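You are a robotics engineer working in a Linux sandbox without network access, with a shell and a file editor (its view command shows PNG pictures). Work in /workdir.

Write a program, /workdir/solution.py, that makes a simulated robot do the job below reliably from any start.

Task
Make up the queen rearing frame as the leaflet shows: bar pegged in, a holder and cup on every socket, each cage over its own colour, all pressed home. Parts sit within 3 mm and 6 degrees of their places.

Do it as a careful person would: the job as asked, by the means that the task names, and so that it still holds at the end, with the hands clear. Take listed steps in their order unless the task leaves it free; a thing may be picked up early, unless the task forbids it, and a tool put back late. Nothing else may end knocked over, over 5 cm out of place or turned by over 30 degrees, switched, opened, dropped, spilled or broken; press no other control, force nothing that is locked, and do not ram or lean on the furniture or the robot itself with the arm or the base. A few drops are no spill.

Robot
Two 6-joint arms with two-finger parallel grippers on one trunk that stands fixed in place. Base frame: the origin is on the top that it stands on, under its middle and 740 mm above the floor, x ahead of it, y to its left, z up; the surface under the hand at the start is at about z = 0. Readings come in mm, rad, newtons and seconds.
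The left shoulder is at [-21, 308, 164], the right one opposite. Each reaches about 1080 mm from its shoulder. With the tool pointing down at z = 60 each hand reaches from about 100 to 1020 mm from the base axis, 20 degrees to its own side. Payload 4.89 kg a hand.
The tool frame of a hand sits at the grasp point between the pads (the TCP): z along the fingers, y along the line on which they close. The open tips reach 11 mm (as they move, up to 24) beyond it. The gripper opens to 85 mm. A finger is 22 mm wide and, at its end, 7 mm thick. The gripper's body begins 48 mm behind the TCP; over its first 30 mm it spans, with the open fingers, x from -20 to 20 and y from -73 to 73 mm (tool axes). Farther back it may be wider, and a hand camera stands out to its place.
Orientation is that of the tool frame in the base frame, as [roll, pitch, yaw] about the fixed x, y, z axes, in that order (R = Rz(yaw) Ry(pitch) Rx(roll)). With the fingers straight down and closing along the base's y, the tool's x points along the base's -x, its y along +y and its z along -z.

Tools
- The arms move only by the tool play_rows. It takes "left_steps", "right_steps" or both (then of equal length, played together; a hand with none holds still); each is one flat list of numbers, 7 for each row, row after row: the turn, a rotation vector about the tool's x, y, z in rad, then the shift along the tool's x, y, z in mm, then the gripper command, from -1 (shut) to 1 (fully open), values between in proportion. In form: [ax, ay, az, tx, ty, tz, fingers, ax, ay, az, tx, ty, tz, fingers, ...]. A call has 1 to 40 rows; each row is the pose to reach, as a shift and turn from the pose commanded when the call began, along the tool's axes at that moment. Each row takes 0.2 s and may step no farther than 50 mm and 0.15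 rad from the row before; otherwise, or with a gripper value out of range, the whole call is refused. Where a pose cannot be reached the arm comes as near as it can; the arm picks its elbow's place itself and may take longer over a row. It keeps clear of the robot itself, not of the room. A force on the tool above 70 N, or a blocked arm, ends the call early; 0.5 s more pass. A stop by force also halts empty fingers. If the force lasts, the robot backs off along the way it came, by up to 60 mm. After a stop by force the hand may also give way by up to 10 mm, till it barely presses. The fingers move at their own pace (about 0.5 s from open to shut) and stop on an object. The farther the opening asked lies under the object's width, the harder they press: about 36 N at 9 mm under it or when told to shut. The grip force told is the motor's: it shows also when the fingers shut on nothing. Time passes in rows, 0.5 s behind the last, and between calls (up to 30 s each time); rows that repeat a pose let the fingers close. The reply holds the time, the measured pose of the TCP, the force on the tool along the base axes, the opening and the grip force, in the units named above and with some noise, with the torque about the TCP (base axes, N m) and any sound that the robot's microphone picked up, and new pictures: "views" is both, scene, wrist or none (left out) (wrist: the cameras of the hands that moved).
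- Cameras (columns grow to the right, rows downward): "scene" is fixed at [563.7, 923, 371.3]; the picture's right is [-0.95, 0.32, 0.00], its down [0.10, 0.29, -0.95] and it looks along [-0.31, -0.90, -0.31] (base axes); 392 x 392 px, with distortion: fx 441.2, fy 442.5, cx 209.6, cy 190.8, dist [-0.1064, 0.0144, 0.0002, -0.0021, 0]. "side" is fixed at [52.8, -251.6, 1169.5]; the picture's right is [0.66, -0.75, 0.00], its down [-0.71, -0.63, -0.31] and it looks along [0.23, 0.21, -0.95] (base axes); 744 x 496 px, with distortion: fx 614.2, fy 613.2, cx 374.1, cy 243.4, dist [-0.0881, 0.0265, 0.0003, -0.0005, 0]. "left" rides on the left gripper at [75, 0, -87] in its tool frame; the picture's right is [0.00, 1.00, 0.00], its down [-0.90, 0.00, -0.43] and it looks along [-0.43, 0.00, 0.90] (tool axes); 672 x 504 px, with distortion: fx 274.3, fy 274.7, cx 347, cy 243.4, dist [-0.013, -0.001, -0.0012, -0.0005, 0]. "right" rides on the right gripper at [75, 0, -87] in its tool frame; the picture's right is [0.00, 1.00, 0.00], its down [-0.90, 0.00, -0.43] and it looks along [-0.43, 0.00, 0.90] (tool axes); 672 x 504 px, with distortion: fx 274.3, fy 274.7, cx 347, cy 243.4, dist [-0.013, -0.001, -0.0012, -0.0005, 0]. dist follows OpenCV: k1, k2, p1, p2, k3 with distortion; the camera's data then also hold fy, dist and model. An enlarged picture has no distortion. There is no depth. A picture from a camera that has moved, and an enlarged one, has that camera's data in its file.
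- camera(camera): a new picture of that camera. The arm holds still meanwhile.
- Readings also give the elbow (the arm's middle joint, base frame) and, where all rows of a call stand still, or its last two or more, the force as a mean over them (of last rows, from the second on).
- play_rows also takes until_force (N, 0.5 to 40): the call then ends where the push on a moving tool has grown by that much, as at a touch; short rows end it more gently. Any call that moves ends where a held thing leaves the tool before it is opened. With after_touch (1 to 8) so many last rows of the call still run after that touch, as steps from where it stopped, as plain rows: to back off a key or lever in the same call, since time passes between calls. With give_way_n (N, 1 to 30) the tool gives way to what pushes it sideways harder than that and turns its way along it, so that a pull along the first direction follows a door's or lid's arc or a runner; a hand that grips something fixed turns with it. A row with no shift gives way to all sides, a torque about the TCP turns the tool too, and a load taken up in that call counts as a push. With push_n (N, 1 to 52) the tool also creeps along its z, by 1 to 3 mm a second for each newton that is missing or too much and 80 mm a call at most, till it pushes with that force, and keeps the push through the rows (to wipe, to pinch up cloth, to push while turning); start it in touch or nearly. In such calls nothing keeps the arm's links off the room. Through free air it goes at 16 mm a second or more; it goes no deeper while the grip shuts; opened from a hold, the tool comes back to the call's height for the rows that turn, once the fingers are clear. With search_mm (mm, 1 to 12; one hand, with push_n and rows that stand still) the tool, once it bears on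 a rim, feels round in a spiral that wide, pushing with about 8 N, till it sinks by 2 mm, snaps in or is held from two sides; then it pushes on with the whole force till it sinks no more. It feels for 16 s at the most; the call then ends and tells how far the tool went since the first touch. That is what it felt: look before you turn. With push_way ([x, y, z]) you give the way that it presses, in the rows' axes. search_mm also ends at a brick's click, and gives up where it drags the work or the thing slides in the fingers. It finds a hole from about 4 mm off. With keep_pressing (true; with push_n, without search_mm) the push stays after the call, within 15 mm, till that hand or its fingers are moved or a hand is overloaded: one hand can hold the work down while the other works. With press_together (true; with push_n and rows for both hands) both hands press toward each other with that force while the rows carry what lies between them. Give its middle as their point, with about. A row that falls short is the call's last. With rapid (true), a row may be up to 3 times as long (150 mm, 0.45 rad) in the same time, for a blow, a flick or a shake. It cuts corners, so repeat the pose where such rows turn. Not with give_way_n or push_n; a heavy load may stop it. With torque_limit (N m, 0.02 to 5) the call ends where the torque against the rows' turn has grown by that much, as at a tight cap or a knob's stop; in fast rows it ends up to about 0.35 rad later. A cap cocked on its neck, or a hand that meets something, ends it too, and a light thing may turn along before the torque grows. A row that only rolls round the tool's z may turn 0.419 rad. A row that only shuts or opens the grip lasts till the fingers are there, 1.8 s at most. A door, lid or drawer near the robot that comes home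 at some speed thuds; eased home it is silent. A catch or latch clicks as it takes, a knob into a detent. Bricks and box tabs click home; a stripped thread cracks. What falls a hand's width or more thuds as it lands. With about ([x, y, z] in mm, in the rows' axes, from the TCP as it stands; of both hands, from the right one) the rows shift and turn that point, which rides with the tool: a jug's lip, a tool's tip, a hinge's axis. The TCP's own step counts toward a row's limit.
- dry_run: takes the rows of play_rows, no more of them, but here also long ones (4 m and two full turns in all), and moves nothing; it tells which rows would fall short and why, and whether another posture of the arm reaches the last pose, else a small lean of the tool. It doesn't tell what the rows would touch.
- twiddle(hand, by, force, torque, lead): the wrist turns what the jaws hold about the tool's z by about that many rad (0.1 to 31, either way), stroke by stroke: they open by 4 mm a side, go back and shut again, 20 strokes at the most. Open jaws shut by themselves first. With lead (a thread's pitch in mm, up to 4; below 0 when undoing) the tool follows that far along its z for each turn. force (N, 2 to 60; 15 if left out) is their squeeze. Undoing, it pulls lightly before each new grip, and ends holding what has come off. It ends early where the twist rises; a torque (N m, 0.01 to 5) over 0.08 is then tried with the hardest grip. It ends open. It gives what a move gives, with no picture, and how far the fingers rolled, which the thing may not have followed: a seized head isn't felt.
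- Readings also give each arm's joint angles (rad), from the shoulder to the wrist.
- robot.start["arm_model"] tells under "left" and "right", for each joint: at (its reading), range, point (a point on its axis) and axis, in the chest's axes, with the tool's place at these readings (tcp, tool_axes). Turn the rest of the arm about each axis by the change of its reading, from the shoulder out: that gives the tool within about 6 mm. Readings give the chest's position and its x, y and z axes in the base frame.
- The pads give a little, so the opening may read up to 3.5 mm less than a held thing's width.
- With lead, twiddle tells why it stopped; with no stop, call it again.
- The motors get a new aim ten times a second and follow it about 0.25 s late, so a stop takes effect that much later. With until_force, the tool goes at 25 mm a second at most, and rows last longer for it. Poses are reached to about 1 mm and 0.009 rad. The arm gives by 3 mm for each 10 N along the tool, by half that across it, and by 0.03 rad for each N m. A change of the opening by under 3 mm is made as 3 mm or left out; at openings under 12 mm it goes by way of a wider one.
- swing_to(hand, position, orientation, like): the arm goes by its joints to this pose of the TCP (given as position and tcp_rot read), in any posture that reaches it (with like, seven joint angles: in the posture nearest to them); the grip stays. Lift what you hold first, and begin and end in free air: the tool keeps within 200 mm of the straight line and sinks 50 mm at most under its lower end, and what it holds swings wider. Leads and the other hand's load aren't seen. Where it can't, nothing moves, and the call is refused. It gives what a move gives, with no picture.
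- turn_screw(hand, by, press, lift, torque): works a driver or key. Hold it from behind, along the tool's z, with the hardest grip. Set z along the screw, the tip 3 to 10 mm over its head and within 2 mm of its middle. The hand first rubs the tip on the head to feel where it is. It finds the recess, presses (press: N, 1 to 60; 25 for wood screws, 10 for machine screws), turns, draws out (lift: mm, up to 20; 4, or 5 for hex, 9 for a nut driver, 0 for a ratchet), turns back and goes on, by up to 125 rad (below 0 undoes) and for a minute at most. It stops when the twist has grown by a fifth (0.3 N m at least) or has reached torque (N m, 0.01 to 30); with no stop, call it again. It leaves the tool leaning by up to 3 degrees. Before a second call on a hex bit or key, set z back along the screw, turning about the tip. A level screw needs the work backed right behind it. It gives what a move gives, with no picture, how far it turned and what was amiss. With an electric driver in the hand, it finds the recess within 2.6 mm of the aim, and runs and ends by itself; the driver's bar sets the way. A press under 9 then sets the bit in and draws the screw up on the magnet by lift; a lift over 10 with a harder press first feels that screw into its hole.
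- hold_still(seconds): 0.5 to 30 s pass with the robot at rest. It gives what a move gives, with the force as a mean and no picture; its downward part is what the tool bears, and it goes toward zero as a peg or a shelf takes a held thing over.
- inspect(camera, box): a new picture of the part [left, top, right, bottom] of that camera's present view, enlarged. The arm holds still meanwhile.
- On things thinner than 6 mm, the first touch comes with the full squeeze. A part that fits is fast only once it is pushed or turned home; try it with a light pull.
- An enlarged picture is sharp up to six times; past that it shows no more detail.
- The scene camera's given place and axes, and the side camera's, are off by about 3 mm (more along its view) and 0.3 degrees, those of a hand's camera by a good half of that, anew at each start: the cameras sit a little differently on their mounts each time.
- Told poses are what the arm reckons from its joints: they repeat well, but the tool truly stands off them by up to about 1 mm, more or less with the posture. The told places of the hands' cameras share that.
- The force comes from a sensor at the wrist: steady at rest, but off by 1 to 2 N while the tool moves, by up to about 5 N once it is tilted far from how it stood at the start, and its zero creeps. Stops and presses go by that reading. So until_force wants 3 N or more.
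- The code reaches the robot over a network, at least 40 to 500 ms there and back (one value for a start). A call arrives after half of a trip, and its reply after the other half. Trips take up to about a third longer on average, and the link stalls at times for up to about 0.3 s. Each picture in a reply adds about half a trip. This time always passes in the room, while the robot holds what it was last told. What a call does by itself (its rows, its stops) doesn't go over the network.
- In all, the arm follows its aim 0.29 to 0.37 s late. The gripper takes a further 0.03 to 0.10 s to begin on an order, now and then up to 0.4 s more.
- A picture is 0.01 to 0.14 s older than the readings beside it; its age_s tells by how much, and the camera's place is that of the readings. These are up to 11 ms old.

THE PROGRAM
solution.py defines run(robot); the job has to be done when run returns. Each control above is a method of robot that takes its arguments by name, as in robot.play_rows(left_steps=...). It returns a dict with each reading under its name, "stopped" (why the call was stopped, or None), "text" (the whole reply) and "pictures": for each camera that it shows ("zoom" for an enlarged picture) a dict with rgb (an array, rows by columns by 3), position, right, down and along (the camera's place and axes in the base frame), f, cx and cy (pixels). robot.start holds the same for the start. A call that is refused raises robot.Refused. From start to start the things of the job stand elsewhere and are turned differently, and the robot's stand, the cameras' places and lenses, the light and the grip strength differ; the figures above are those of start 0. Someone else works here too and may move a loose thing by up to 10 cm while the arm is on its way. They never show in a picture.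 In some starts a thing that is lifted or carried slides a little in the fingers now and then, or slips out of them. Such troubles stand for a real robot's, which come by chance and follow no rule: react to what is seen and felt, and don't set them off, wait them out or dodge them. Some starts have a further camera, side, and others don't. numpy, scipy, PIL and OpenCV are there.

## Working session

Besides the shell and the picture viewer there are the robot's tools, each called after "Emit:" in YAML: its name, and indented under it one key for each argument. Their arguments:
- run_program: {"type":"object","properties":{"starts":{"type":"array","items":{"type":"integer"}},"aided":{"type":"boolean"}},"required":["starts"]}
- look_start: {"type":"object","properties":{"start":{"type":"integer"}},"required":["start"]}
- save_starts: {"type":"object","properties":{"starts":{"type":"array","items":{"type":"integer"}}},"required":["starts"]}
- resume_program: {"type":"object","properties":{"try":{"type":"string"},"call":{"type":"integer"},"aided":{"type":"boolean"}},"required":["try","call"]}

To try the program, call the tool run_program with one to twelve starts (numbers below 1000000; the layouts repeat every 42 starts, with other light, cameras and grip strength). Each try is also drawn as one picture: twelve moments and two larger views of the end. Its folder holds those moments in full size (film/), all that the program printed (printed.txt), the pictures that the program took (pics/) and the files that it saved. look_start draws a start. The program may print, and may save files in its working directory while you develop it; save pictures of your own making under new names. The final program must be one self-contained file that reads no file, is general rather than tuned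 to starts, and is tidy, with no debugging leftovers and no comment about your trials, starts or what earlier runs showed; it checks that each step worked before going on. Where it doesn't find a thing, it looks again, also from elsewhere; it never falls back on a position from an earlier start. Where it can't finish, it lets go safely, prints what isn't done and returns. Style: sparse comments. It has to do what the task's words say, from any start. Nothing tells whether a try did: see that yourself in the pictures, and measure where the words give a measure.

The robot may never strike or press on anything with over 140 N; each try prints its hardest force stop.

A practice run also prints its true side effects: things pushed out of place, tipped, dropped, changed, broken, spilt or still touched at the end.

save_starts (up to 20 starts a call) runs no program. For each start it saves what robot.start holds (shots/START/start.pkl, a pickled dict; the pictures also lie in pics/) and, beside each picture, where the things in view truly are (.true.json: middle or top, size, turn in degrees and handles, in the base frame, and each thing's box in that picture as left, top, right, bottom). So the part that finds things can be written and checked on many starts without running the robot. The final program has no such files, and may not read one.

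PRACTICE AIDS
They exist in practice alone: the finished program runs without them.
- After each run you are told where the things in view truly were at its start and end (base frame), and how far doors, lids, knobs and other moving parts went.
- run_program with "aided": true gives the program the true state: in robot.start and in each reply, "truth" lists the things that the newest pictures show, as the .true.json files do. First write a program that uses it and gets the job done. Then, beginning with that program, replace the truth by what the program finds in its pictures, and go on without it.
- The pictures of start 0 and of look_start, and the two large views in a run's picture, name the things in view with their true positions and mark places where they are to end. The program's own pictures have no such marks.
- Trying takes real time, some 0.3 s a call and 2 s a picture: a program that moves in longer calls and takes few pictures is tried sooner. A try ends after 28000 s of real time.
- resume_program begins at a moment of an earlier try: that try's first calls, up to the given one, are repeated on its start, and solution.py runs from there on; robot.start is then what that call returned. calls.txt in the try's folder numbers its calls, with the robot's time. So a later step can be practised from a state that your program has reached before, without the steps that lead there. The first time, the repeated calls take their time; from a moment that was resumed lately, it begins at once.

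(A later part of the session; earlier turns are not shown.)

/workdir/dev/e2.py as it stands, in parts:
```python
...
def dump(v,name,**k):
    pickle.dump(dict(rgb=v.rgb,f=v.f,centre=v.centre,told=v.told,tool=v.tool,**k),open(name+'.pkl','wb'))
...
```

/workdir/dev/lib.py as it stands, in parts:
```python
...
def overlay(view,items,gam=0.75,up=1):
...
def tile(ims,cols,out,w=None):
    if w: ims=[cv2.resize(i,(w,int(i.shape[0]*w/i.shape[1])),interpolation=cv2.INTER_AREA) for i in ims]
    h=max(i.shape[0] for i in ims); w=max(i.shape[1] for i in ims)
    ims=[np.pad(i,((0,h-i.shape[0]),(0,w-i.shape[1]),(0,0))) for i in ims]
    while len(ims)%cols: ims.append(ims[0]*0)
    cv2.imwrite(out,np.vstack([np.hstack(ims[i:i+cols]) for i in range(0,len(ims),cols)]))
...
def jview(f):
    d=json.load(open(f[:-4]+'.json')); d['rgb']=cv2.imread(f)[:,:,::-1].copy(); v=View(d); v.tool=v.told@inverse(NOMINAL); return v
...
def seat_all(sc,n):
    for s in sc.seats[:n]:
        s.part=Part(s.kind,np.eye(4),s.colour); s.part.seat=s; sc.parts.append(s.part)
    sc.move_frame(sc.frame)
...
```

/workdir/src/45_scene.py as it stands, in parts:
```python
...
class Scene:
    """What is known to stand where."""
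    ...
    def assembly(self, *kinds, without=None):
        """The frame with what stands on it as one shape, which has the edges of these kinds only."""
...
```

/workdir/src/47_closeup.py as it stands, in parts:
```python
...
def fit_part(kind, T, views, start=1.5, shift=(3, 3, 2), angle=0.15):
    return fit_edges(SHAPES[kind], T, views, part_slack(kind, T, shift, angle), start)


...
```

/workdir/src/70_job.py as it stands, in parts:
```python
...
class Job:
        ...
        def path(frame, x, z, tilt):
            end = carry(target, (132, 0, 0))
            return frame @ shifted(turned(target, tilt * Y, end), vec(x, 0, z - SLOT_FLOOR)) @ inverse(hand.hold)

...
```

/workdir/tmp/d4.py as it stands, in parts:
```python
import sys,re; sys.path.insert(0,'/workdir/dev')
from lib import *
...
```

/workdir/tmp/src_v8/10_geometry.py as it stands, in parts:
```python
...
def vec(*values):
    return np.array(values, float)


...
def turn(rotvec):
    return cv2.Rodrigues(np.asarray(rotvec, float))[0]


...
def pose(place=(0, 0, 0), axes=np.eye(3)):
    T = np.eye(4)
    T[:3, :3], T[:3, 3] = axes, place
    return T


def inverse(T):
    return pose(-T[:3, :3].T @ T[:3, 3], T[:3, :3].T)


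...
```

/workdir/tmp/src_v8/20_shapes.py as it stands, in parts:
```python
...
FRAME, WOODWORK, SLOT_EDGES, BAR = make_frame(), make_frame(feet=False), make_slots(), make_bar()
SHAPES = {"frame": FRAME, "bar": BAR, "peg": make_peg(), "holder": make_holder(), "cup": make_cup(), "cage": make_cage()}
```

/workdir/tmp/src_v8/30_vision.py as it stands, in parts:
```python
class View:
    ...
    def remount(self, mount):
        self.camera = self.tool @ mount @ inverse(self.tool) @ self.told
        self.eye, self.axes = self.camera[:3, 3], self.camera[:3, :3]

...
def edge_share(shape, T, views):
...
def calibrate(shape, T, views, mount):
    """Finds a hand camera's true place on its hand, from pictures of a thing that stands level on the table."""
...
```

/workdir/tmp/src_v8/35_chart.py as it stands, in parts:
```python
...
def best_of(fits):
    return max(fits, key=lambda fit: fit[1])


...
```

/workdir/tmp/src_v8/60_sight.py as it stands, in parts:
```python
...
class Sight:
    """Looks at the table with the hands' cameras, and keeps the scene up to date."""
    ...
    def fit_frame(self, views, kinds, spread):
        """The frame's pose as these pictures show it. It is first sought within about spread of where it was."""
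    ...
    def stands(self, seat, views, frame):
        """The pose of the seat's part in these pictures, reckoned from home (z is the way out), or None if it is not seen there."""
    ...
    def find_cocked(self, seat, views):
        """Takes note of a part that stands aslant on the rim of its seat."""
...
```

View /workdir/tmp/m232.png

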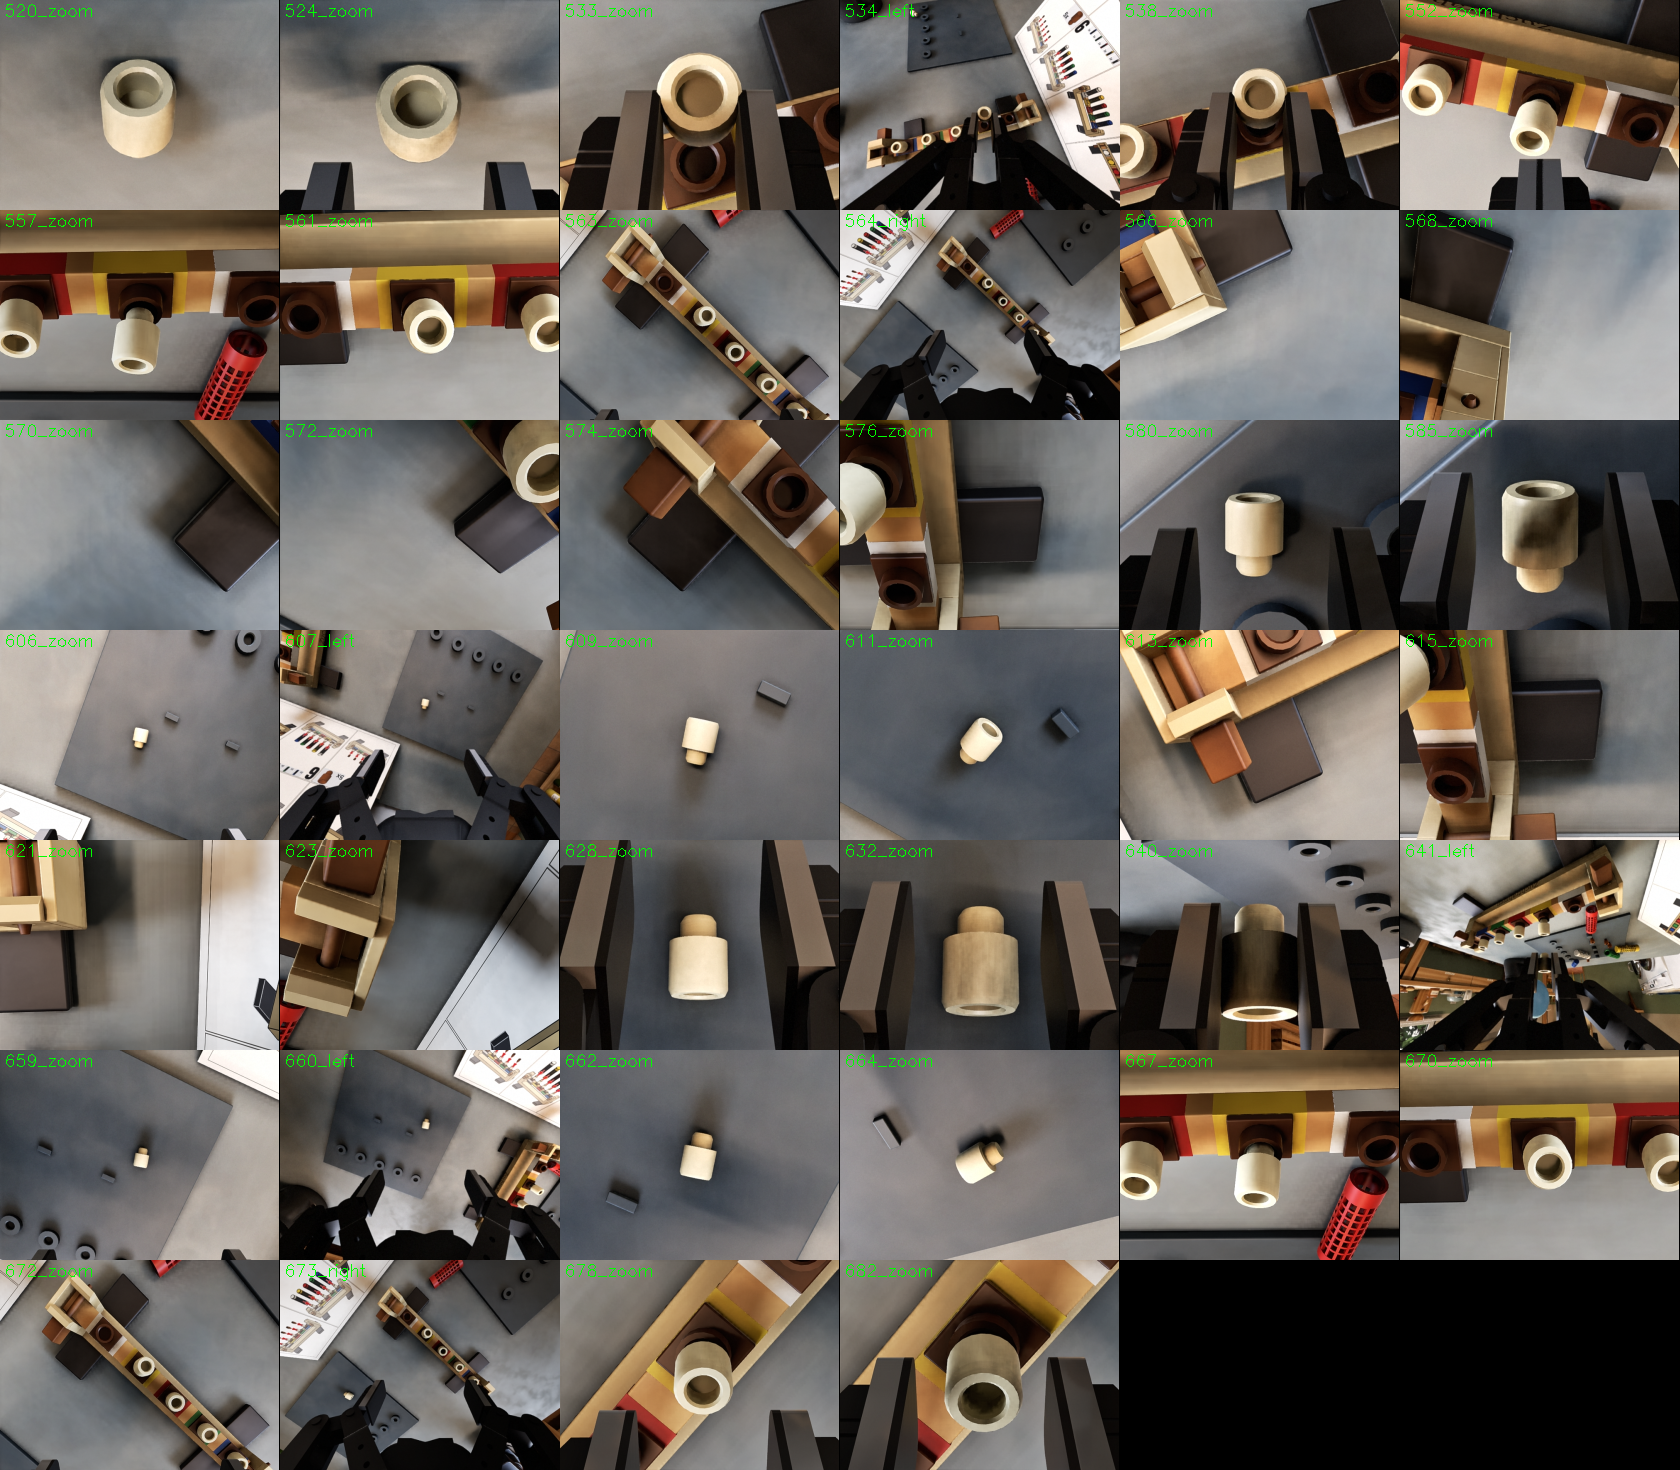

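```bash
cd /workdir && cat src/60_sight.py
```

```text
SURVEY = (470, 60, 0), (330, 90, -0.45), (400, 310, -0.45), (470, 310, 0), (470, 560, 0), (400, 560, -0.45)
# How the frame may have been pushed: along its length, and across at either end.
SHIFTS = vec((0, 1, 1), (0, 1, 0), (0, 0, 1), (1, 0, 0), (0.7, 0.7, 0.7), (-0.7, 0.7, 0.7))


class Sight:
    """Looks at the table with the hands' cameras, and keeps the scene up to date."""

    def __init__(self, scene, hands):
        self.scene, self.hands, self.surveys, self.blanks = scene, hands, 0, []

    def look(self, point, slant, span, azimuth=None, distance=185.0, hands=None):
        """A picture of the point from free air, by whichever hand gets there; None if neither does."""
        hands = hands or sorted(self.hands, key=lambda hand: norm(point[:2] - hand.foot) + 120 * hand.parked)
        for hand in (hand for hand in hands for _ in range(2) if not hand.held):
            hand.set_fingers(85)
            T = hand.viewpoint(point, slant, azimuth, distance)
            if T is not None:
                with contextlib.suppress(Setback):
                    hand.other.park()
                    hand.travel(T)
                    return hand.view(point, span)
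        log("   no look at", point)
        return None

    def sweep(self):
        """Pictures of the whole table, from other places each time, with the hand that took each."""
        shift, yaw = vec(*((0, 0, 0), (-40, -70, -30), (-90, 50, 0))[self.surveys % 3]), (0, -1.4, 1.4)[self.surveys % 3]
        self.surveys += 1
        for hand in self.hands:
            hand.other.park()
            for x, y, lean in SURVEY:
                try:
                    place = (vec(x, y, 310) + shift) * (1, hand.side, 1)
                    hand.travel(pose(place, turn(yaw * hand.side * Z) @ turn(-lean * Y) @ DOWN), 85)
                except Setback:
                    continue
                height, width = hand.lens["rgb"].shape[:2]
                yield hand, hand.view()
                yield hand, hand.view(box=(0.22 * width, 0, 0.82 * width, 0.6 * height))

    def survey(self):
        """Finds the bench, the frame and every loose part."""
        scene, taken = self.scene, list(self.sweep())
        views, first, self.blanks = [view for _, view in taken], scene.frame is None, []
        if scene.bench is None:
            scene.find_bench(views[::2])
        if scene.bench is None:
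            raise Setback("the mats are not to be seen")
        overview = Overview(scene, views)
        T, share = overview.find_frame()
        log("survey: frame", T[:3, 3], share)
        if share < SURE:
            raise Setback("the frame is not to be seen")
        scene.move_frame(T)
        if first:
            try:
                for hand in sorted(self.hands, key=lambda hand: hand.parked):
                    self.calibrate(hand)
            except Setback:
                scene.frame = None
                raise
            for hand, view in taken:
                view.remount(hand.mount)
        else:
            self.check_frame()
        for mat, T in scene.mats.items():
            scene.fit_mat(mat, [T], views)
        self.take_stock(overview)

    def calibrate(self, hand):
        """Finds the camera's true place on the hand, and the frame's, from pictures of the posts."""
        scene = self.scene
        F = scene.frame if scene.frame[1, 0] * hand.side > 0 else scene.frame @ FLIP
        looks = (-1, 0, 1.57), (-1, 0.6, np.pi), (1, 0.6, 0.5), (1, 0, -1.57), (1, 0.6, -1.2), (1, 0.6, np.pi)
        views = [self.look(carry(F, (end * HOLE_X, 0, 60)), slant, 120, bearing(F[:3, 0]) + azimuth, hands=[hand])
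                 for end, slant, azimuth in looks]
        views = [view for view in views if view]
        (F, mount), share = best_of(calibrate(FRAME, F, views, pose(by)) for by in (0 * X, 3 * X, -3 * X, 3 * Y, -3 * Y))
        log("calibrate", hand.name, len(views), F[:3, 3], mount[:3, 3], share)
        if share < 0.5 or len(views) < 4:
            raise Setback(f"the {hand.name} camera's pictures of the frame do not agree")
        hand.mount = mount
        for view in views:
            view.remount(mount)
        F = max(F, F @ FLIP, key=lambda T: edge_share(SLOT_EDGES, T, views))
        log("   slots", edge_share(SLOT_EDGES, F, views), edge_share(SLOT_EDGES, F @ FLIP, views))
        scene.move_frame(pose(F[:3, 3] * (1, 1, 0), turn(bearing(F[:3, 0]) * Z)))

    def fit_frame(self, views, kinds, spread):
        """The frame's pose as these pictures show it. It is first sought within about spread of where it was."""
        shape, frame = self.scene.assembly(*kinds), self.scene.frame
        slack = lambda size: slack_of([size * X, size * Y, 0.5 * Z], [size / 150 * Z])
        starts = [0 * X] + [spread * way for way in (X, -X, Y, -Y)] * (spread > 2)
        fits = [fit_edges(shape, frame @ pose(by), views, slack(spread), max(spread, 1.5), frame) for by in starts]
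        T, share = max(fits, key=lambda fit: fit[1] - 0.01 * apart(fit[0], frame)[0])
        for size in (2.5, 5, 8, 12, 4):
            if share < 0.6:
                starts = [T @ pose((x, (a + b) / 2, 0), turn((a - b) / 2 / HOLE_X * Z)) for x, a, b in size * np.vstack([SHIFTS, -SHIFTS])]
                found = best_of(fit_edges(shape, start, views, slack(3), 2.0) for start in starts)
                log("      frame wide", size, round(share, 2), found[0][:3, 3] - frame[:3, 3], found[1])
                T, share = found if found[1] > share + 0.05 else (T, share)
        log("    frame", T[:3, 3] - frame[:3, 3], round(wrap(bearing(T[:3, 0]) - bearing(frame[:3, 0])) * 57.3, 2), round(share, 2))
        if share < 0.5:
            raise FrameLost("the frame is not where it was")
        self.scene.move_frame(shifted(T, -T[2, 3] * Z))
        return T

    def check_frame(self):
        ends = carry(self.scene.frame, [(-HOLE_X, 0, 60), (HOLE_X, 0, 60)])
        views = [self.look(end, 0.3, 160) for end in ends]
        self.fit_frame([view for view in views if view], ["frame"], 4.0)

    def take_stock(self, overview):
        """Makes out the things in the overview that are not known yet."""
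        scene = self.scene
        if not any(part.kind == "bar" for part in scene.parts):
            T, share = overview.find_bar()
            log("bar", T[:3, 3], T[:3, 2], share)
            if share > SURE:
                scene.parts.append(bar := Part("bar", T))
                views = [view for slant in (0, 0.6) if (view := self.look(bar.middle, slant, 320, bearing(T[:3, 1]), 260))]
                bar.T = fit_bar(T, views or overview.showing(T))[0]
                log("bar", bar.T[:3, 3], bar.T[:3, 2])
        scene.patches = [patch for patch in overview.patches() if not any(patch.is_like(blank) for blank in self.blanks)]
        while scene.patches:
            hand = min(self.hands, key=lambda hand: hand.parked)
            self.make_out(min(scene.patches, key=lambda patch: norm(patch.middle - hand.T[:3, 3]) - 2 * hand.side * patch.middle[1]))
        keep(scene)

    def make_out(self, patch):
        scene = self.scene
        views = [self.look(patch.middle, slant, 140) for slant in (0, 0.6)]
        scene.patches.remove(patch)
        closeup = Closeup(scene, [view for view in views if view], patch.middle)
        within = 12 + 0.3 * norm(patch.points - patch.middle, axis=1).max()
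        kinds, least = TINTS[patch.tint]
        fits = []
        for rise in (0, 6, 12, 19, 26) if closeup.views else ():
            found = [(kind, *closeup.make_out(kind, patch.tint, patch.middle, within, rise)) for kind in kinds]
            fits += [fit for fit in found if rise == 0 or fit[2] > 0.5]
            if not 0.05 < max(fit[2] for fit in fits) < 0.55:
                break
        log("  patch", patch.tint, patch.middle[:2].round(), len(patch.points), [(f[0], round(float(f[2]), 2), round(float(f[3]), 2)) for f in fits])
        parts = [(Part(kind, T, patch.tint if kind == "cage" else None), share * np.sqrt(area))
                 for kind, T, share, cover, area in fits if share > SURE and cover > 0.3]
        frame = Obstacles(solids_of(FRAME, scene.frame))
        parts = [(part, score) for part, score in parts if frame.room(np.array([[*part.middle, 2]])) > 0]
        if parts:
            part = best_of(parts)[0]
            log("     ->", part, part.middle, part.T[:3, 2])
            scene.add(part)
            axis = placed(part.T, part.balls())[:, :2]
            rest = patch.points[norm(patch.points[:, None, :2] - axis, axis=2).min(1) > RADIUS[part.kind] + 6]
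            if len(rest) * Overview.CELL ** 2 > least:
                scene.patches.append(Patch(patch.tint, rest))
        else:
            self.blanks.append(patch)

    def rescan(self, point):
        """Takes stock anew round a point."""
        view = self.look(point * (1, 1, 0), 0, 340, distance=290)
        if view:
            ground = self.scene.ground(view)
            in_sight = lambda point: view.shows(point[None], 40)[0] and ground[tuple(view.project(point)[0].astype(int)[::-1])]
            for part in self.scene.loose():
                if in_sight(part.middle) and fit_part(part.kind, part.T, [view], shift=(1, 1, 0.5), angle=0.03)[1] < SURE:
                    log("   gone", part, part.middle)
                    self.scene.forget(part)
            self.take_stock(Overview(self.scene, [view, min(self.hands, key=lambda hand: hand.parked).view()]))

    def follow(self, hand, part, least):
        """Corrects a loose part's pose from the hand that hovers over it. Gives how far it has moved."""
        kind, before = part.kind, part.T
        views = [hand.view(part.middle, LENGTH.get(kind, 220) + 35)]
        slack = slack_of([2 * X, 2 * Y, 0.3 * Z], [0.08 * Z, 0.01 * X, 0.01 * Y])
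        T, share = fit_edges(part.shape, before, views, slack, 1.5)
        if share < 0.65:
            starts = [shifted(before, way * heading(a)) for way in (2.5, 6) for a in np.arange(8) * np.pi / 4] + lookalikes(kind, T)
            T, share = best_of([(T, share + 0.01)] + [fit_edges(part.shape, S, views, slack, 2.0) for S in starts])
        log("    follow", carry(T, (0, 0, 10)) - carry(before, (0, 0, 10)), round(apart(T, before)[1] * 57.3, 1), round(share, 2))
        if share < least:
            raise PartLost(part)
        part.T = T
        return norm(ends(kind, T) - ends(kind, before), axis=1).max()

    def in_hand(self, hand, view):
        """Corrects the held part's pose in the fingers. Gives how far it has slid."""
        part, T, across = hand.held, hand.T @ hand.hold, hand.T[:3, 1]
        view, down = view.behind(self.scene.assembly(), self.scene.frame), -upward(hand.T)
        pivot = carry(inverse(hand.hold), (0, 0, tip_reach(hand.width) - 6))
        tight = slack_of([down, 0.5 * np.cross(across, down), 0.3 * across], [0.03 * across])
        S, share = fit_edges(part.shape, T, [view], tight, 1.5, pivot=pivot)
        log("    in hand", carry(inverse(hand.T), carry(S, pivot)) - carry(hand.hold, pivot), round(rotvec(S @ inverse(T)) @ across * 57.3, 1), share)
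        if share < 0.62:
            showing = lambda P: len(view.edges(part.shape, P)[0]) + 1
            angles = np.arange(-2, 3) * 0.15 if share < CERTAIN else (0, 0.15, -0.15)
            starts = [turned(shifted(T, drop * down), angle * across, carry(T, pivot)) for drop in (0, 3, 6, 10) for angle in angles]
            fits = [fit_edges(part.shape, P, [view], tight * vec(4, 1, 1, 4)[:, None], 2.0, pivot=pivot) for P in starts]
            likely = lambda P: abs((carry(P, pivot) - carry(T, pivot)) @ np.cross(across, down)) < 1.2 + 5 * apart(P, T)[1]
            fits = [(P, found * min(showing(P) / showing(T), 1) - 0.5 * apart(P, T)[1]) for P, found in fits if likely(P)]
            S, share = best_of([(S, share + 0.1)] + fits)
            log("       wide", carry(inverse(hand.T), carry(S, pivot)) - carry(hand.hold, pivot), round(rotvec(S @ inverse(T)) @ across * 57.3, 1), share)
        if share < CERTAIN:
            raise Setback(f"the {part} has moved in the fingers")
        hand.hold = inverse(hand.T) @ S
        return norm(ends(part.kind, S) - ends(part.kind, T), axis=1).max()

    def frame_past(self, hand, view, kinds, spread, wide):
        """The frame's pose as it shows past the held part; a wide picture is added if asked for or needed."""
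        views = [view] + ([hand.view()] if wide else [])
        try:
            return self.fit_frame([view.behind(hand.held.shape, hand.T @ hand.hold) for view in views], kinds, spread)
        except FrameLost:
            if wide:
                raise
            return self.frame_past(hand, view, kinds, spread, True)

    def stands(self, seat, views, frame):
        """The pose of the seat's part in these pictures, reckoned from home (z is the way out), or None if it is not seen there."""
        home = frame @ seat.T
        x, y, out = home[:3, :3].T
        slack = slack_of([3 * out, 0.7 * x, 0.7 * y], [0.03 * x, 0.03 * y] + [0.15 * out] * (seat.kind == "peg"))
        depths, spins = (np.arange(0, 16, 2.5), np.arange(-2, 4) * np.pi / 12) if seat.kind == "peg" else ((0, 2.5, 5, 8), [0])
        starts = [home @ pose(depth * Z, turn(spin * Z)) for depth in depths for spin in spins]
        views = [view.behind(self.scene.assembly(without=seat), frame) for view in views]
        T, share = best_of(fit_edges(SHAPES[seat.kind], start, views, slack, 1.5) for start in starts)
        off = inverse(home) @ T
        log("    stands", off[:3, 3], rotvec(off) * 57.3, round(share, 2))
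        return off if share > CERTAIN and norm(off[:2, 3]) < 2.5 and between(off[:3, 2], Z) < 0.12 else None

    def find_cocked(self, seat, views):
        """Takes note of a part that stands aslant on the rim of its seat."""
        scene, home = self.scene, self.scene.frame @ seat.T
        starts = [home @ pose(0.8 * seat.depth * Z, turn(lean * heading(a))) for lean in (0.15, 0.35) for a in ALL_ROUND[::3]]
        views = [view.behind(scene.assembly(without=seat), scene.frame) for view in views]
        for _ in range(3):
            T, share = best_of(fit_part(seat.kind, start, views, 2.0) for start in starts)
            starts = [T @ pose(2 * way) for way in (0 * X, X, -X, Y, -Y, Z, -Z)]
        log("    cocked", (inverse(home) @ T)[:3, 3], T[:3, 2], share)
        if share > CERTAIN:
            scene.add(Part(seat.kind, T, seat.colour))
```

```bash
cd /workdir && cat src/30_vision.py; cat dev/e49.py; sed -n 60,140p dev/lib.py
```

```text
class View:
    """One picture with its camera. tool is the hand's pose then, and mount corrects the camera's place on it."""

    def __init__(self, picture, tool=np.eye(4), mount=np.eye(4), blinds=(), robot=()):
        self.f, self.centre = picture["f"], vec(picture["cx"], picture["cy"])
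        self.rgb, self.tool, self.blinds, self.robot = picture["rgb"], tool, list(blinds), robot
        if "dist" in picture:
            ideal = np.array([[self.f, 0, self.centre[0]], [0, self.f, self.centre[1]], [0, 0, 1]])
            lens = ideal.copy()
            lens[1, 1] = picture.get("fy", self.f)
            self.rgb = cv2.undistort(self.rgb, lens, np.array(picture["dist"], float), None, ideal)
        self.told = pose(picture["position"], axes_along(picture["along"], picture["down"]))
        self.size = vec(self.rgb.shape[1], self.rgb.shape[0])
        self.remount(mount)

    def tones(self):
        return cv2.GaussianBlur((60000 * np.linspace(0, 1, 256) ** 0.6).astype("u2")[self.rgb], (0, 0), 0.9)

    def remount(self, mount):
        self.camera = self.tool @ mount @ inverse(self.tool) @ self.told
        self.eye, self.axes = self.camera[:3, 3], self.camera[:3, :3]

    def behind(self, shape, T):
        """The same picture, with one more thing in it that hides others."""
        view = copy.copy(self)
        view.tones, view.blinds = self.tones, self.blinds + [(shape, T)]
        return view

    def project(self, points):
        local = (points - self.eye) @ self.axes
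        depth = np.maximum(local[..., 2], 1.0)
        return self.centre + self.f * local[..., :2] / depth[..., None], depth

    def shows(self, points, margin=3):
        pixels, depth = self.project(points)
        seen = (depth > 20) & (pixels > margin).all(1) & (pixels < self.size - 1 - margin).all(1)
        for shape, T in self.blinds:
            back = inverse(T)
            seen[seen] = ~shape.hides(carry(back, points[seen]), carry(back, self.eye))
        return seen

    def edges(self, shape, T):
        points, tangents = shape.edges(carry(inverse(T), self.eye))
        points, tangents = carry(T, points), tangents @ T[:3, :3].T
        seen = self.shows(points)
        points, tangents = points[seen], tangents[seen]
        pixels, depth = self.project(points)
        along = self.project(points + 0.1 * tangents)[0] - pixels
        length = norm(along, axis=1)
        keep = length * depth > 0.025 * self.f
        along = along[keep] / length[keep, None]
        return points[keep], pixels[keep], along[:, ::-1] * (1, -1), depth[keep]

    def nearest_edges(self, pixels, normals, reach):
        """For each pixel, the way along its normal to the likeliest edge, and that edge's strength (0 to 1)."""
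        steps = np.arange(-np.ceil(2 * reach) - 2, np.ceil(2 * reach) + 3)
        grid = pixels[:, None] + steps[:, None] * normals[:, None]
        profile = 0
        for aside in (-2, 0, 2):
            at = (grid + aside * normals[:, None, ::-1] * (1, -1)).astype("f4")
            profile = profile + cv2.remap(self.tones, at, None, cv2.INTER_LINEAR, borderMode=cv2.BORDER_REPLICATE) / 60000
        slope = norm(profile[:, 2:] - profile[:, :-2], axis=2) / 3
        left, middle, right = slope[:, :-2], slope[:, 1:-1], slope[:, 2:]
        offsets = steps[2:-2] + 0.5 * (left - right) / np.minimum(left - 2 * middle + right, -1e-6)
        strength = np.where((middle >= left) & (middle > right), middle ** 2 / (middle ** 2 + 0.05 ** 2), 0)
        best = np.arange(len(pixels)), (strength * np.exp(-0.5 * (steps[2:-2] / reach) ** 2)).argmax(1)
        return np.where(strength[best] > 0, offsets[best], 0), strength[best]


def edge_terms(shape, T, view, reach):
    """Edge points, how a shift of each moves it across its edge (px per mm), the offsets (px) and their weights."""
    points, pixels, normals, depth = view.edges(shape, T)
    if not len(points):
        return points, points, np.zeros(0), np.zeros(0)
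    offsets, strength = view.nearest_edges(pixels, normals, reach)
    inward = -((pixels - view.centre) * normals).sum(1)
    gains = np.column_stack([view.f * normals, inward]) @ view.axes.T / depth[:, None]
    return points, gains, offsets, strength / (1 + (offsets / (0.6 * reach)) ** 2) ** 2


def fit_edges(shape, T, views, slack, start=2.0, prior=None, pivot=None):
    """Moves pose T until the shape's edges lie on those of the pictures.

    slack holds the moves to allow, one per row: a shift and a turn about pivot, each as large as is likely.
    start is how far off the edges may be at first (mm). Gives the pose and the share of edges that were found.
    """
    prior = T if prior is None else prior
    pivot = shape.points.mean(0) if pivot is None else pivot
    to_moves = np.linalg.pinv(slack.T)
    for reach in np.r_[np.geomspace(start, min(start, 0.2), 7), 0.15, 0.15]:
        centre = carry(T, pivot)
        gone = to_moves @ np.r_[centre - carry(prior, pivot), rotvec(T[:3, :3] @ prior[:3, :3].T)]
        H, g = np.eye(len(slack)), -gone
        for view in views:
            scale = view.f / norm(centre - view.eye)
            points, gains, offsets, weights = edge_terms(shape, T, view, max(1.5, reach * scale))
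            J = np.hstack([gains, np.cross(points - centre, gains)]) @ slack.T
            weights = weights / max(2.0, 0.7 * reach * scale) ** 2
            H, g = H + J.T @ (weights[:, None] * J), g + J.T @ (weights * offsets)
        move = np.linalg.solve(H, g) @ slack
        T = shifted(turned(T, move[3:], centre), move[:3])
    return T, edge_share(shape, T, views)


def edge_share(shape, T, views):
    found = []
    for view in views:
        _, pixels, normals, depth = view.edges(shape, T)
        if len(pixels):
            offsets, strength = view.nearest_edges(pixels, normals, 2.0)
            found.append(strength * np.exp(-0.5 * (offsets / np.maximum(1.2, 0.17 * view.f / depth)) ** 2))
    return np.concatenate(found).mean() if sum(map(len, found)) > 25 else 0.0


def slack_of(shifts, turns):
    return np.array([np.r_[v, 0, 0, 0] for v in shifts] + [np.r_[0, 0, 0, v] for v in turns])


def calibrate(shape, T, views, mount):
    """Finds a hand camera's true place on its hand, from pictures of a thing that stands level on the table."""
    stiffness = 1 / np.r_[20, 20, 0.3, 0.002, 0.002, 0.1, 1.5, 1.5, 2.5, [0.003] * 3] ** 2
    for reach in np.r_[np.geomspace(5, 0.3, 12), 0.3]:
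        for view in views:
            view.remount(mount)
        gone = np.r_[0, 0, T[2, 3], swing(Z, T[:3, 2]), mount[:3, 3], rotvec(mount)]
        H, g = np.diag(stiffness), -stiffness * gone
        for view in views:
            scale = view.f / norm(T[:3, 3] - view.eye)
            points, gains, offsets, weights = edge_terms(shape, T, view, max(1.5, reach * scale))
            R, hand = view.tool[:3, :3], view.tool[:3, 3]
            J = np.hstack([gains, np.cross(points - T[:3, 3], gains), -gains @ R, -np.cross(points - hand, gains) @ R])
            weights = weights * 30 / max(weights.sum(), 30) / max(2.0, 0.4 * reach * scale) ** 2
            H, g = H + J.T @ (weights[:, None] * J), g + J.T @ (weights * offsets)
        move = np.linalg.solve(H, g)
        T = shifted(turned(T, move[3:6], T[:3, 3]), move[:3])
        mount = pose(move[6:9], turn(move[9:])) @ mount
    return (T, mount), edge_share(shape, T, views)




def fresh(robot,n):
    job=Job(robot); sc=job.scene; ts=job.sight.take_stock
    def first(ov):
        for s in sc.seats[:n]: p=sc.filling(s); sc.parts.append(p); sc.fill(s,p)
        job.sight.take_stock=ts; ts(ov)
    job.sight.take_stock=first; job.survey()
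    return job
def run(robot):
    job=fresh(robot,7); seat=job.scene.seats[7]
    while not seat.part and seat.tries<TRIES:
        seat.tries+=1; log('SEAT',seat.name,seat.tries)
        try: job.serve(seat)
        except Setback as e: log('SETBACK',e); job.recover(e)
    job.leave()
    for h in hulls: cv2.polylines(im,[cv2.convexHull((((h[:,:2]-chart.low)/chart.cell)[:,::-1]*8).astype('i4'))],True,col,1,cv2.LINE_AA,3)
class FakeRobot:
    start=START
    def camera(self,camera): return {'pictures':START['pictures']}
def fake_hands(sc):
    L,R=Hand(FakeRobot(),'left',sc),Hand(FakeRobot(),'right',sc); L.other,R.other=R,L
    for H in(L,R): H.q=H.home; H.T=H.limb.tool(H.home)
    return L,R
def seat_all(sc,n):
    for s in sc.seats[:n]:
        s.part=Part(s.kind,np.eye(4),s.colour); s.part.seat=s; sc.parts.append(s.part)
    sc.move_frame(sc.frame)
def scene_at(run,v):
    S=pickle.load(open(run+'/scenes.pkl','rb')); s=[k for k in S if k['clock']<=v.meta['clock']] or S[:1]; s=s[-1]
    sc=Scene(); set_bench(sc,s); sc.frame=v.meta['frame']; sc.parts=[Part(k,T,c) for k,T,c,seat in s['parts'] if seat is None]
    for i in v.meta['seated']: p=Part(sc.seats[i].kind,np.eye(4),sc.seats[i].colour); sc.parts.append(p); sc.fill(sc.seats[i],p)
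    return sc
def show(run,ns,out='tmp/a.png',cols=2,w=560,plain=False):
    ims=[]
    for v in load_views(run,ns):
        m=v.meta; sc=scene_at(run,v); items=[(sc.assembly('frame','bar','holder','cup','cage'),sc.frame)]
        held=[(SHAPES[m['held'][0]],v.tool@m['held'][1])] if m['held'] else []
        items+=[(p.shape,p.T) for p in sc.loose()] if not held else []
        ims.append(label(overlay(v,[] if plain else items+held,0.6),v.number))
    tile(ims,cols,out,w)

def set_bench(sc,s):
    sc.bench=s['bench']; sc.easel=s.get('easel',sc.bench@pose(160*X))
    sc.mats=dict(zip(MATS,s.get('mats',[sc.bench@pose(y*Y) for y in MAT_PLACES])))
def scene_of(run,k=0):
    s=pickle.load(open(f'/workdir/runs/{run}/scenes.pkl','rb'))[k]; sc=Scene(); set_bench(sc,s); sc.frame=s['frame']
    sc.parts=[Part(k,T,c) for k,T,c,seat in s['parts'] if seat is None]
    for k,T,c,i in s['parts']:
        if i is not None: p=Part(k,T,c); sc.parts.append(p); sc.fill(sc.seats[i],p)
    return sc
```

```bash
cd /workdir && grep -n "def fit_part" -A14 src/47_closeup.py && cat > tmp/t60.py <<'E'
import sys; sys.path.insert(0,'/workdir/dev')
from lib import *
import lib
lib.log=print
run='runs/060_start232/pics/'
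files=sorted(glob.glob(run+'*_zoom.png'),key=lambda f:int(os.path.basename(f).split('_')[0]))
F0=pose((347,-87,0),turn(np.radians(-178.5)*Z))
cal=[jview(f) for f in files[12:24]]
print([os.path.basename(f) for f in files[12:24]])
mounts=[]
for vs in cal[:6],cal[6:]:
    (F,m),s=best_of(calibrate(FRAME,F0,vs,pose(by)) for by in (0*X,3*X,-3*X,3*Y,-3*Y)); print(F[:3,3],m[:3,3],s); mounts.append(m)
pickle.dump(mounts,open('tmp/m232.pkl','wb'))
for pair in (557,561),(667,670):
  for order in (0,1),(1,0):
    vs=[jview(f'{run}{n}_zoom.png') for n in pair]
    for v,k in zip(vs,order): v.remount(mounts[k])
    sc=Scene(); sc.frame=pose((346,-88,0),turn(np.radians(-179)*Z)); seat_all(sc,6); si=Sight(sc,[])
    try: si.fit_frame(vs[1:],['frame','bar'],2.1)
    except Setback as e: print(e); continue
    print(pair,order,sc.seats[6].name,[edge_share(sc.assembly('bar'),sc.frame,[v]) for v in vs])
    si.stands(sc.seats[6],vs[1:],sc.frame)
    si.find_cocked(sc.seats[6],vs)
E
python3 tmp/t60.py
```

```text
28:def fit_part(kind, T, views, start=1.5, shift=(3, 3, 2), angle=0.15):
29-    return fit_edges(SHAPES[kind], T, views, part_slack(kind, T, shift, angle), start)
30-
31-
32-class Closeup:
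33-    """Pictures of one spot, in which small parts are made out by their colour and their edges."""
34-
35-    def __init__(self, scene, views, point, span=150):
36-        self.scene, self.z = scene, scene.level(point) + 9.0
37-        self.chart = Chart(point[:2] - span / 2, point[:2] + span / 2, 0.7)
38-        self.views, self.layers, self.open = [], [], []
39-        for view in views:
40-            layers, mask = scene.layers(self.chart, view, self.z, scene.known())
41-            if layers:
42-                self.views.append(view)
['051_zoom.png', '053_zoom.png', '057_zoom.png', '060_zoom.png', '062_zoom.png', '065_zoom.png', '072_zoom.png', '076_zoom.png', '080_zoom.png', '083_zoom.png', '085_zoom.png', '088_zoom.png']
[346.99 -87.41  -0.22] [ 1.51 -0.72  1.23] 0.7386946777995169
[347.05 -87.26  -0.03] [ 1.23 -0.    2.49] 0.7953187114582841
    frame [-1.32 -0.29 -0.88] 0.37 0.62
(557, 561) (0, 1) the holder on yellow [np.float64(0.09282956731765106), np.float64(0.373806345423087)]
    stands [ 0.17  0.43 -0.32] [ 0.69 -0.11 -0.  ] 0.26
    cocked [-0.46  3.32  4.73] [-0.09 -0.26  0.96] 0.4210381548111524
    frame [-0.5  -0.82 -0.05] 0.43 0.62
(557, 561) (1, 0) the holder on yellow [np.float64(0.19078965811008106), np.float64(0.6263441679407018)]
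    stands [1.03 0.17 1.25] [ 0.21 -1.65  0.  ] 0.27
    cocked [-0.71  0.76  5.82] [-0.11 -0.29  0.95] 0.4624390530827397
    frame [-1.64 -0.38 -0.89] 0.37 0.63
(667, 670) (0, 1) the holder on yellow [np.float64(0.0794264548209834), np.float64(0.3541808312333925)]
    stands [ 0.61  0.25 -1.59] [ 0.16 -0.59  0.01] 0.27
    cocked [-0.84  2.07  2.72] [-0.08 -0.23  0.97] 0.48639589705520664
    frame [-0.82 -0.91 -0.05] 0.43 0.64
(667, 670) (1, 0) the holder on yellow [np.float64(0.13352045580667143), np.float64(0.6116951745113856)]
    stands [ 0.57  0.1  -0.93] [-0.36 -0.62  0.01] 0.27
    cocked [-0.89  1.67  2.47] [-0.08 -0.24  0.97] 0.48799312781607823
```

```bash
cd /workdir && cat > tmp/t61.py <<'E'
import sys; sys.path.insert(0,'/workdir/dev')
from lib import *
import lib
lib.log=print
run='runs/060_start232/pics/'
mounts=pickle.load(open('tmp/m232.pkl','rb'))
ims=[]
for pair in (557,561),(667,670):
  for order in (0,0),:
    vs=[jview(f'{run}{n}_zoom.png') for n in pair]
    for v,k in zip(vs,order): v.remount(mounts[k])
    sc=Scene(); sc.frame=pose((346,-88,0),turn(np.radians(-179)*Z)); seat_all(sc,6); si=Sight(sc,[])
    for v in vs:
        si.fit_frame([v],['frame','bar'],2.1); print(sc.frame[:3,3]); si.stands(sc.seats[6],[v],sc.frame)
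    print(pair,order,sc.seats[6].name,[edge_share(sc.assembly('bar'),sc.frame,[v]) for v in vs])
    si.find_cocked(sc.seats[6],vs)
    home=sc.frame@sc.seats[6].T
    rng=np.random.default_rng(0); fits=[]
    for k in range(150):
        S=home@pose(vec(*rng.uniform(-4,4,2),rng.uniform(2,10)),turn(vec(*rng.uniform(-.35,.35,2),0)))
        fits.append(fit_part('holder',S,vs,2.0))
    T,s=best_of(fits); print('best',(inverse(home)@T)[:3,3],T[:3,2],s,np.sort([f[1] for f in fits])[-12:])
    ims+=[overlay(v,[(SHAPES['holder'],T),(sc.assembly('bar'),sc.frame)]) for v in vs]
tile(ims,2,'tmp/a.png')
E
python3 tmp/t61.py
```

```text
    frame [-0.46 -1.38 -0.18] 0.47 0.67
[345.54 -89.38   0.  ]
    stands [ 0.74 -0.42  7.86] [-0.96 -0.49  0.01] 0.21
    frame [-0.04  0.55 -0.03] -0.03 0.62
[345.5  -88.83   0.  ]
    stands [1.03 0.17 1.26] [ 0.21 -1.65  0.  ] 0.27
(557, 561) (0, 0) the holder on yellow [np.float64(0.5205006809944466), np.float64(0.6275811610040642)]
    cocked [ 0.07 -1.93  6.97] [-0.12 -0.35  0.93] 0.4244754941590763
best [0.   0.2  6.77] [-0.12 -0.26  0.96] 0.7368130497997549 [0.3  0.3  0.3  0.37 0.39 0.39 0.4  0.41 0.41 0.52 0.74 0.74]
    frame [-0.67 -1.6  -0.1 ] 0.43 0.66
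[345.33 -89.6    0.  ]
    stands [0.54 0.1  4.88] [ 0.12  0.57 -0.01] 0.27
    frame [-0.15  0.67 -0.04] 0.01 0.64
[345.18 -88.92   0.  ]
    stands [ 0.57  0.09 -0.94] [-0.36 -0.63  0.01] 0.27
(667, 670) (0, 0) the holder on yellow [np.float64(0.34868239104750365), np.float64(0.6120719734997687)]
    cocked [-0.1   0.08  3.85] [-0.09 -0.24  0.97] 0.7171844423919046
best [-0.21  0.11  3.87] [-0.09 -0.24  0.97] 0.70822728257791 [0.3  0.3  0.31 0.32 0.34 0.34 0.41 0.44 0.48 0.67 0.7  0.71]
```

View /workdir/tmp/a.png

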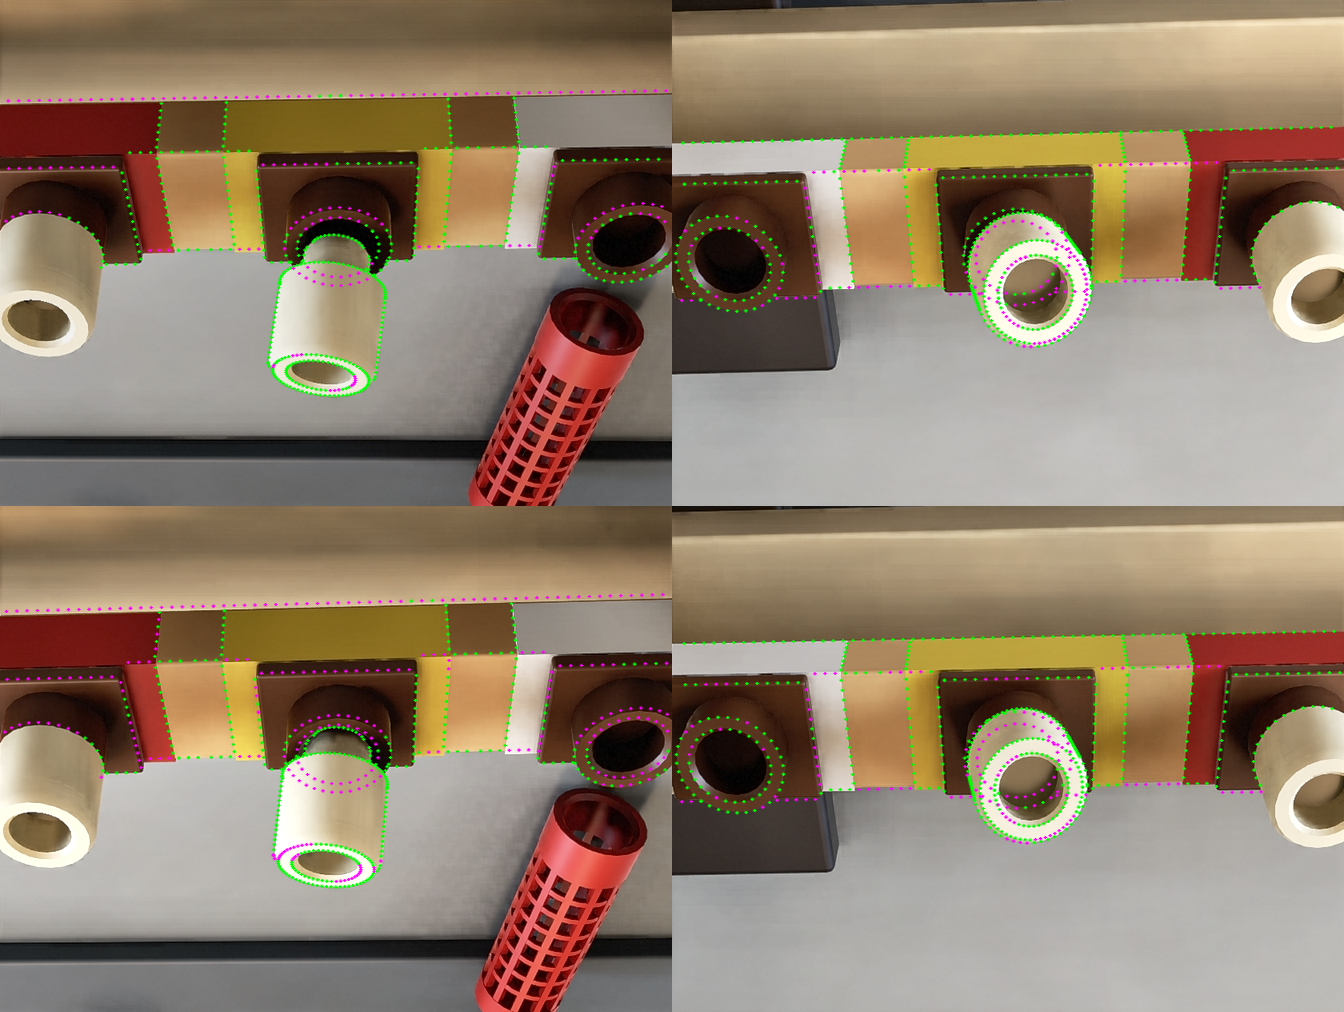

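```bash
cd /workdir && diff tmp/final_v1.py tmp/final_v2.py; grep -n "is not in the fingers" -B12 -A3 solution.py
```

```text
751c751
< ARM_FOOT = (78, 0, 29), (102, 29, 190)  # its flange, and the zone that the robot keeps its hands out of
---
> FLANGE, KEEP_OUT = 78, 102  # the radius of an arm's foot, and of the zone over it that the robot keeps its hands out of
887c887
<     def obstacles(self, without=()):
---
>     def obstacles(self, without=(), headroom=29):
889c889
<         solids += [drum(np.eye(4), *size, foot) for foot in self.feet for size in ARM_FOOT]
---
>         solids += [drum(np.eye(4), *size, foot) for foot in self.feet for size in ((FLANGE, 0, headroom), (KEEP_OUT, headroom, 190))]
1405a1406
> SQUEEZE = {"bar": 12, "peg": 12, "holder": 12, "cup": 4, "cage": 4}
1645c1646
< Shove = collections.namedtuple("Shove", "hand T by of_frame")
---
> Shove = collections.namedtuple("Shove", "hand T by of_frame opening shut", defaults=[False, 0, 0])
1650a1652,1658
> def free_run(planner, way):
>     """How far the planner's part can slide that way, and a measure of the room round it as it does."""
>     balls = placed(planner.part.T, planner.part.balls()) + (0, 0, 2, -2)
>     rooms = planner.obstacles.rooms(balls, np.outer(np.linspace(5, SHOVE, 6), way), 4)
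>     return 5 * np.argmin(np.r_[rooms > -1, False]), rooms.sum()
> 
> 
1652c1660
<     """Finds a push with the shut fingertips, on a part or on the frame, that frees a part which the fingers cannot take."""
---
>     """Finds a way to slide a part, or the frame, over the table, so that a part which the fingers cannot take comes free."""
1664,1667c1672,1675
<     def hand_for(self, planner, T, by):
<         """A hand that has room to come down to a pose and to push on from there."""
<         path = np.vstack([np.outer(np.linspace(0, 1, 7), by), np.outer((-15, -30, -50), T[:3, 2])])
<         if planner.finger_cost(T, 0, 0, path).max() == np.inf:
---
>     def hand_for(self, planner, T, by, opening=0):
>         """A hand that has room for a stroke from a pose. Shut fingers come down at its start, open ones at its end."""
>         path = np.vstack([np.outer(np.linspace(0, 1, 7), by), by * (opening > 0) + np.outer((-15, -30, -50), T[:3, 2])])
>         if planner.finger_cost(T, 0, opening, path).max() == np.inf:
1674,1675c1682
<         balls, low = placed(part.T, part.balls()) + (0, 0, 2, -2), carry(part.T, np.vstack(part.shape.hulls))[:, 2].min()
<         rooms = lambda way: planner.obstacles.rooms(balls, np.outer(np.linspace(5, SHOVE, 6), way), 4)
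---
>         low = np.vstack(hulls_of(part.shape, part.T))[:, 2].min()
1677,1678c1684,1685
<         for way in sorted(ways, key=lambda way: -rooms(way).sum()):
<             reach = RUN_UP + 5 * np.argmin(np.r_[rooms(way) > -1, False])
---
>         for way in sorted(ways, key=lambda way: -free_run(planner, way)[1]):
>             reach = RUN_UP + free_run(planner, way)[0]
1688c1695
<                     yield Shove(hand, T, reach * way, False)
---
>                     yield Shove(hand, T, reach * way)
1690a1698,1720
>     def drags(self, part):
>         """Low, rough grips across the part, however it lies, that draw it out backward. Those with the best bite come first."""
>         planner, found = Planner(self.scene, part, 0.5), []
>         planner.obstacles = self.scene.obstacles([part], headroom=32)
>         hull, width = np.vstack(hulls_of(part.shape, part.T)), GRIPS[part.kind].width
>         for yaw, tilt in itertools.product(ALL_ROUND + self.chance.random(), (0.8, 0.95, 1.05, 1.12)):
>             R, way = turn(yaw * Z) @ turn(tilt * Y) @ DOWN, heading(yaw)
>             across = (hull - part.middle) @ R[:, 1]
>             opening, backs = round(np.ptp(across) + 5), np.outer(np.arange(-10, 4), way)
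>             tips = vec(*part.middle[:2], hull[:, 2].min() + 0.5 + 11 * np.sin(tilt)) + (across.min() + across.max()) / 2 * R[:, 1]
>             T, reach = pose(tips, R) @ pose(-tip_reach(width) * Z), free_run(planner, way)[0]
>             if opening > width + 25 or reach < 10:
>                 continue
>             free = planner.finger_cost(T, width, opening, backs) + planner.finger_cost(T, 0, width, backs) < np.inf
>             T = shifted(T, backs[free.argmax()])
>             depths = tip_reach(width) - carry(inverse(T), hull)[:, 2]
>             bite = min(depths[side > side.max() - 1.5].max() for side in (across, -across))
>             if free.any() and bite > 0.5:
>                 found.append((min(bite, 7) - 0.1 * opening, T, reach * way + Z, opening))
>         for _, T, by, opening in sorted(found, key=lambda drag: -drag[0]):
>             if hand := self.hand_for(planner, T, by, opening):
>                 yield Shove(hand, T, by, False, opening, width - SQUEEZE[part.kind])
> 
1710c1740
<         found, shoves = [], [self.on_part(part)]
---
>         found, shoves = [], collections.deque([self.on_part(part), self.drags(part)])
1712c1742,1743
<             shoves.insert(self.attempt % 2, self.on_frame())
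---
>             shoves.append(self.on_frame())
>         shoves.rotate(self.attempt - 1)
1948d1978
< SQUEEZE = {"bar": 12, "peg": 12, "holder": 12, "cup": 4, "cage": 4}
2044,2045c2074,2075
<     def shove(self, hand, T, by, of_frame):
<         way, up, gone = unit(by), -T[:3, 2], 0
---
>     def shove(self, hand, T, by, of_frame, opening, shut):
>         way, up, entry, gone = unit(by), -T[:3, 2], shifted(T, by * (opening > 0)), 0
2047,2048c2077,2080
<         hand.travel(shifted(T, 50 * up), 0)
<         if not hand.line(T, 8, until_force=5):
---
>         hand.travel(shifted(entry, 50 * up), opening)
>         if not hand.line(entry, 8, until_force=5):
>             if opening and not hand.line(T, 1.5, until_force=5):
>                 hand.rest(shut)
2050a2083
>             hand.rest(opening)
1182-
1183-    def play(self, poses, opening=None, **options):
1184-        """Goes through the poses, as far as the arm follows them. Tells why the robot stopped early, if it did."""
1185-        self.opening = self.opening if opening is None else opening
1186-        while poses:
1187-            n = next((i for i, T in enumerate(poses) if i == 40 or apart(self.T, T)[1] > 2.9), len(poses))
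1188-            back, fingers = inverse(self.T), np.clip(self.opening / 42.5 - 1, -1, 1)
1189-            steps = [float(v) for T in poses[:n] for v in (*rotvec(back @ T), *(back @ T)[:3, 3], fingers)]
1190-            reply = self.call("play_rows", **{f"{self.name}_steps": steps}, **options)
1191-            self.read(reply)
1192-            self.other.read(reply)
1193-            if self.held and self.width < self.grasp.width - 2.5:
1194:                raise Setback(f"the {self.held} is not in the fingers")
1195-            if reply["stopped"]:
1196-                return reply["stopped"]
1197-            poses = poses[n:] if apart(self.T, poses[n - 1])[0] < 4 else []
```

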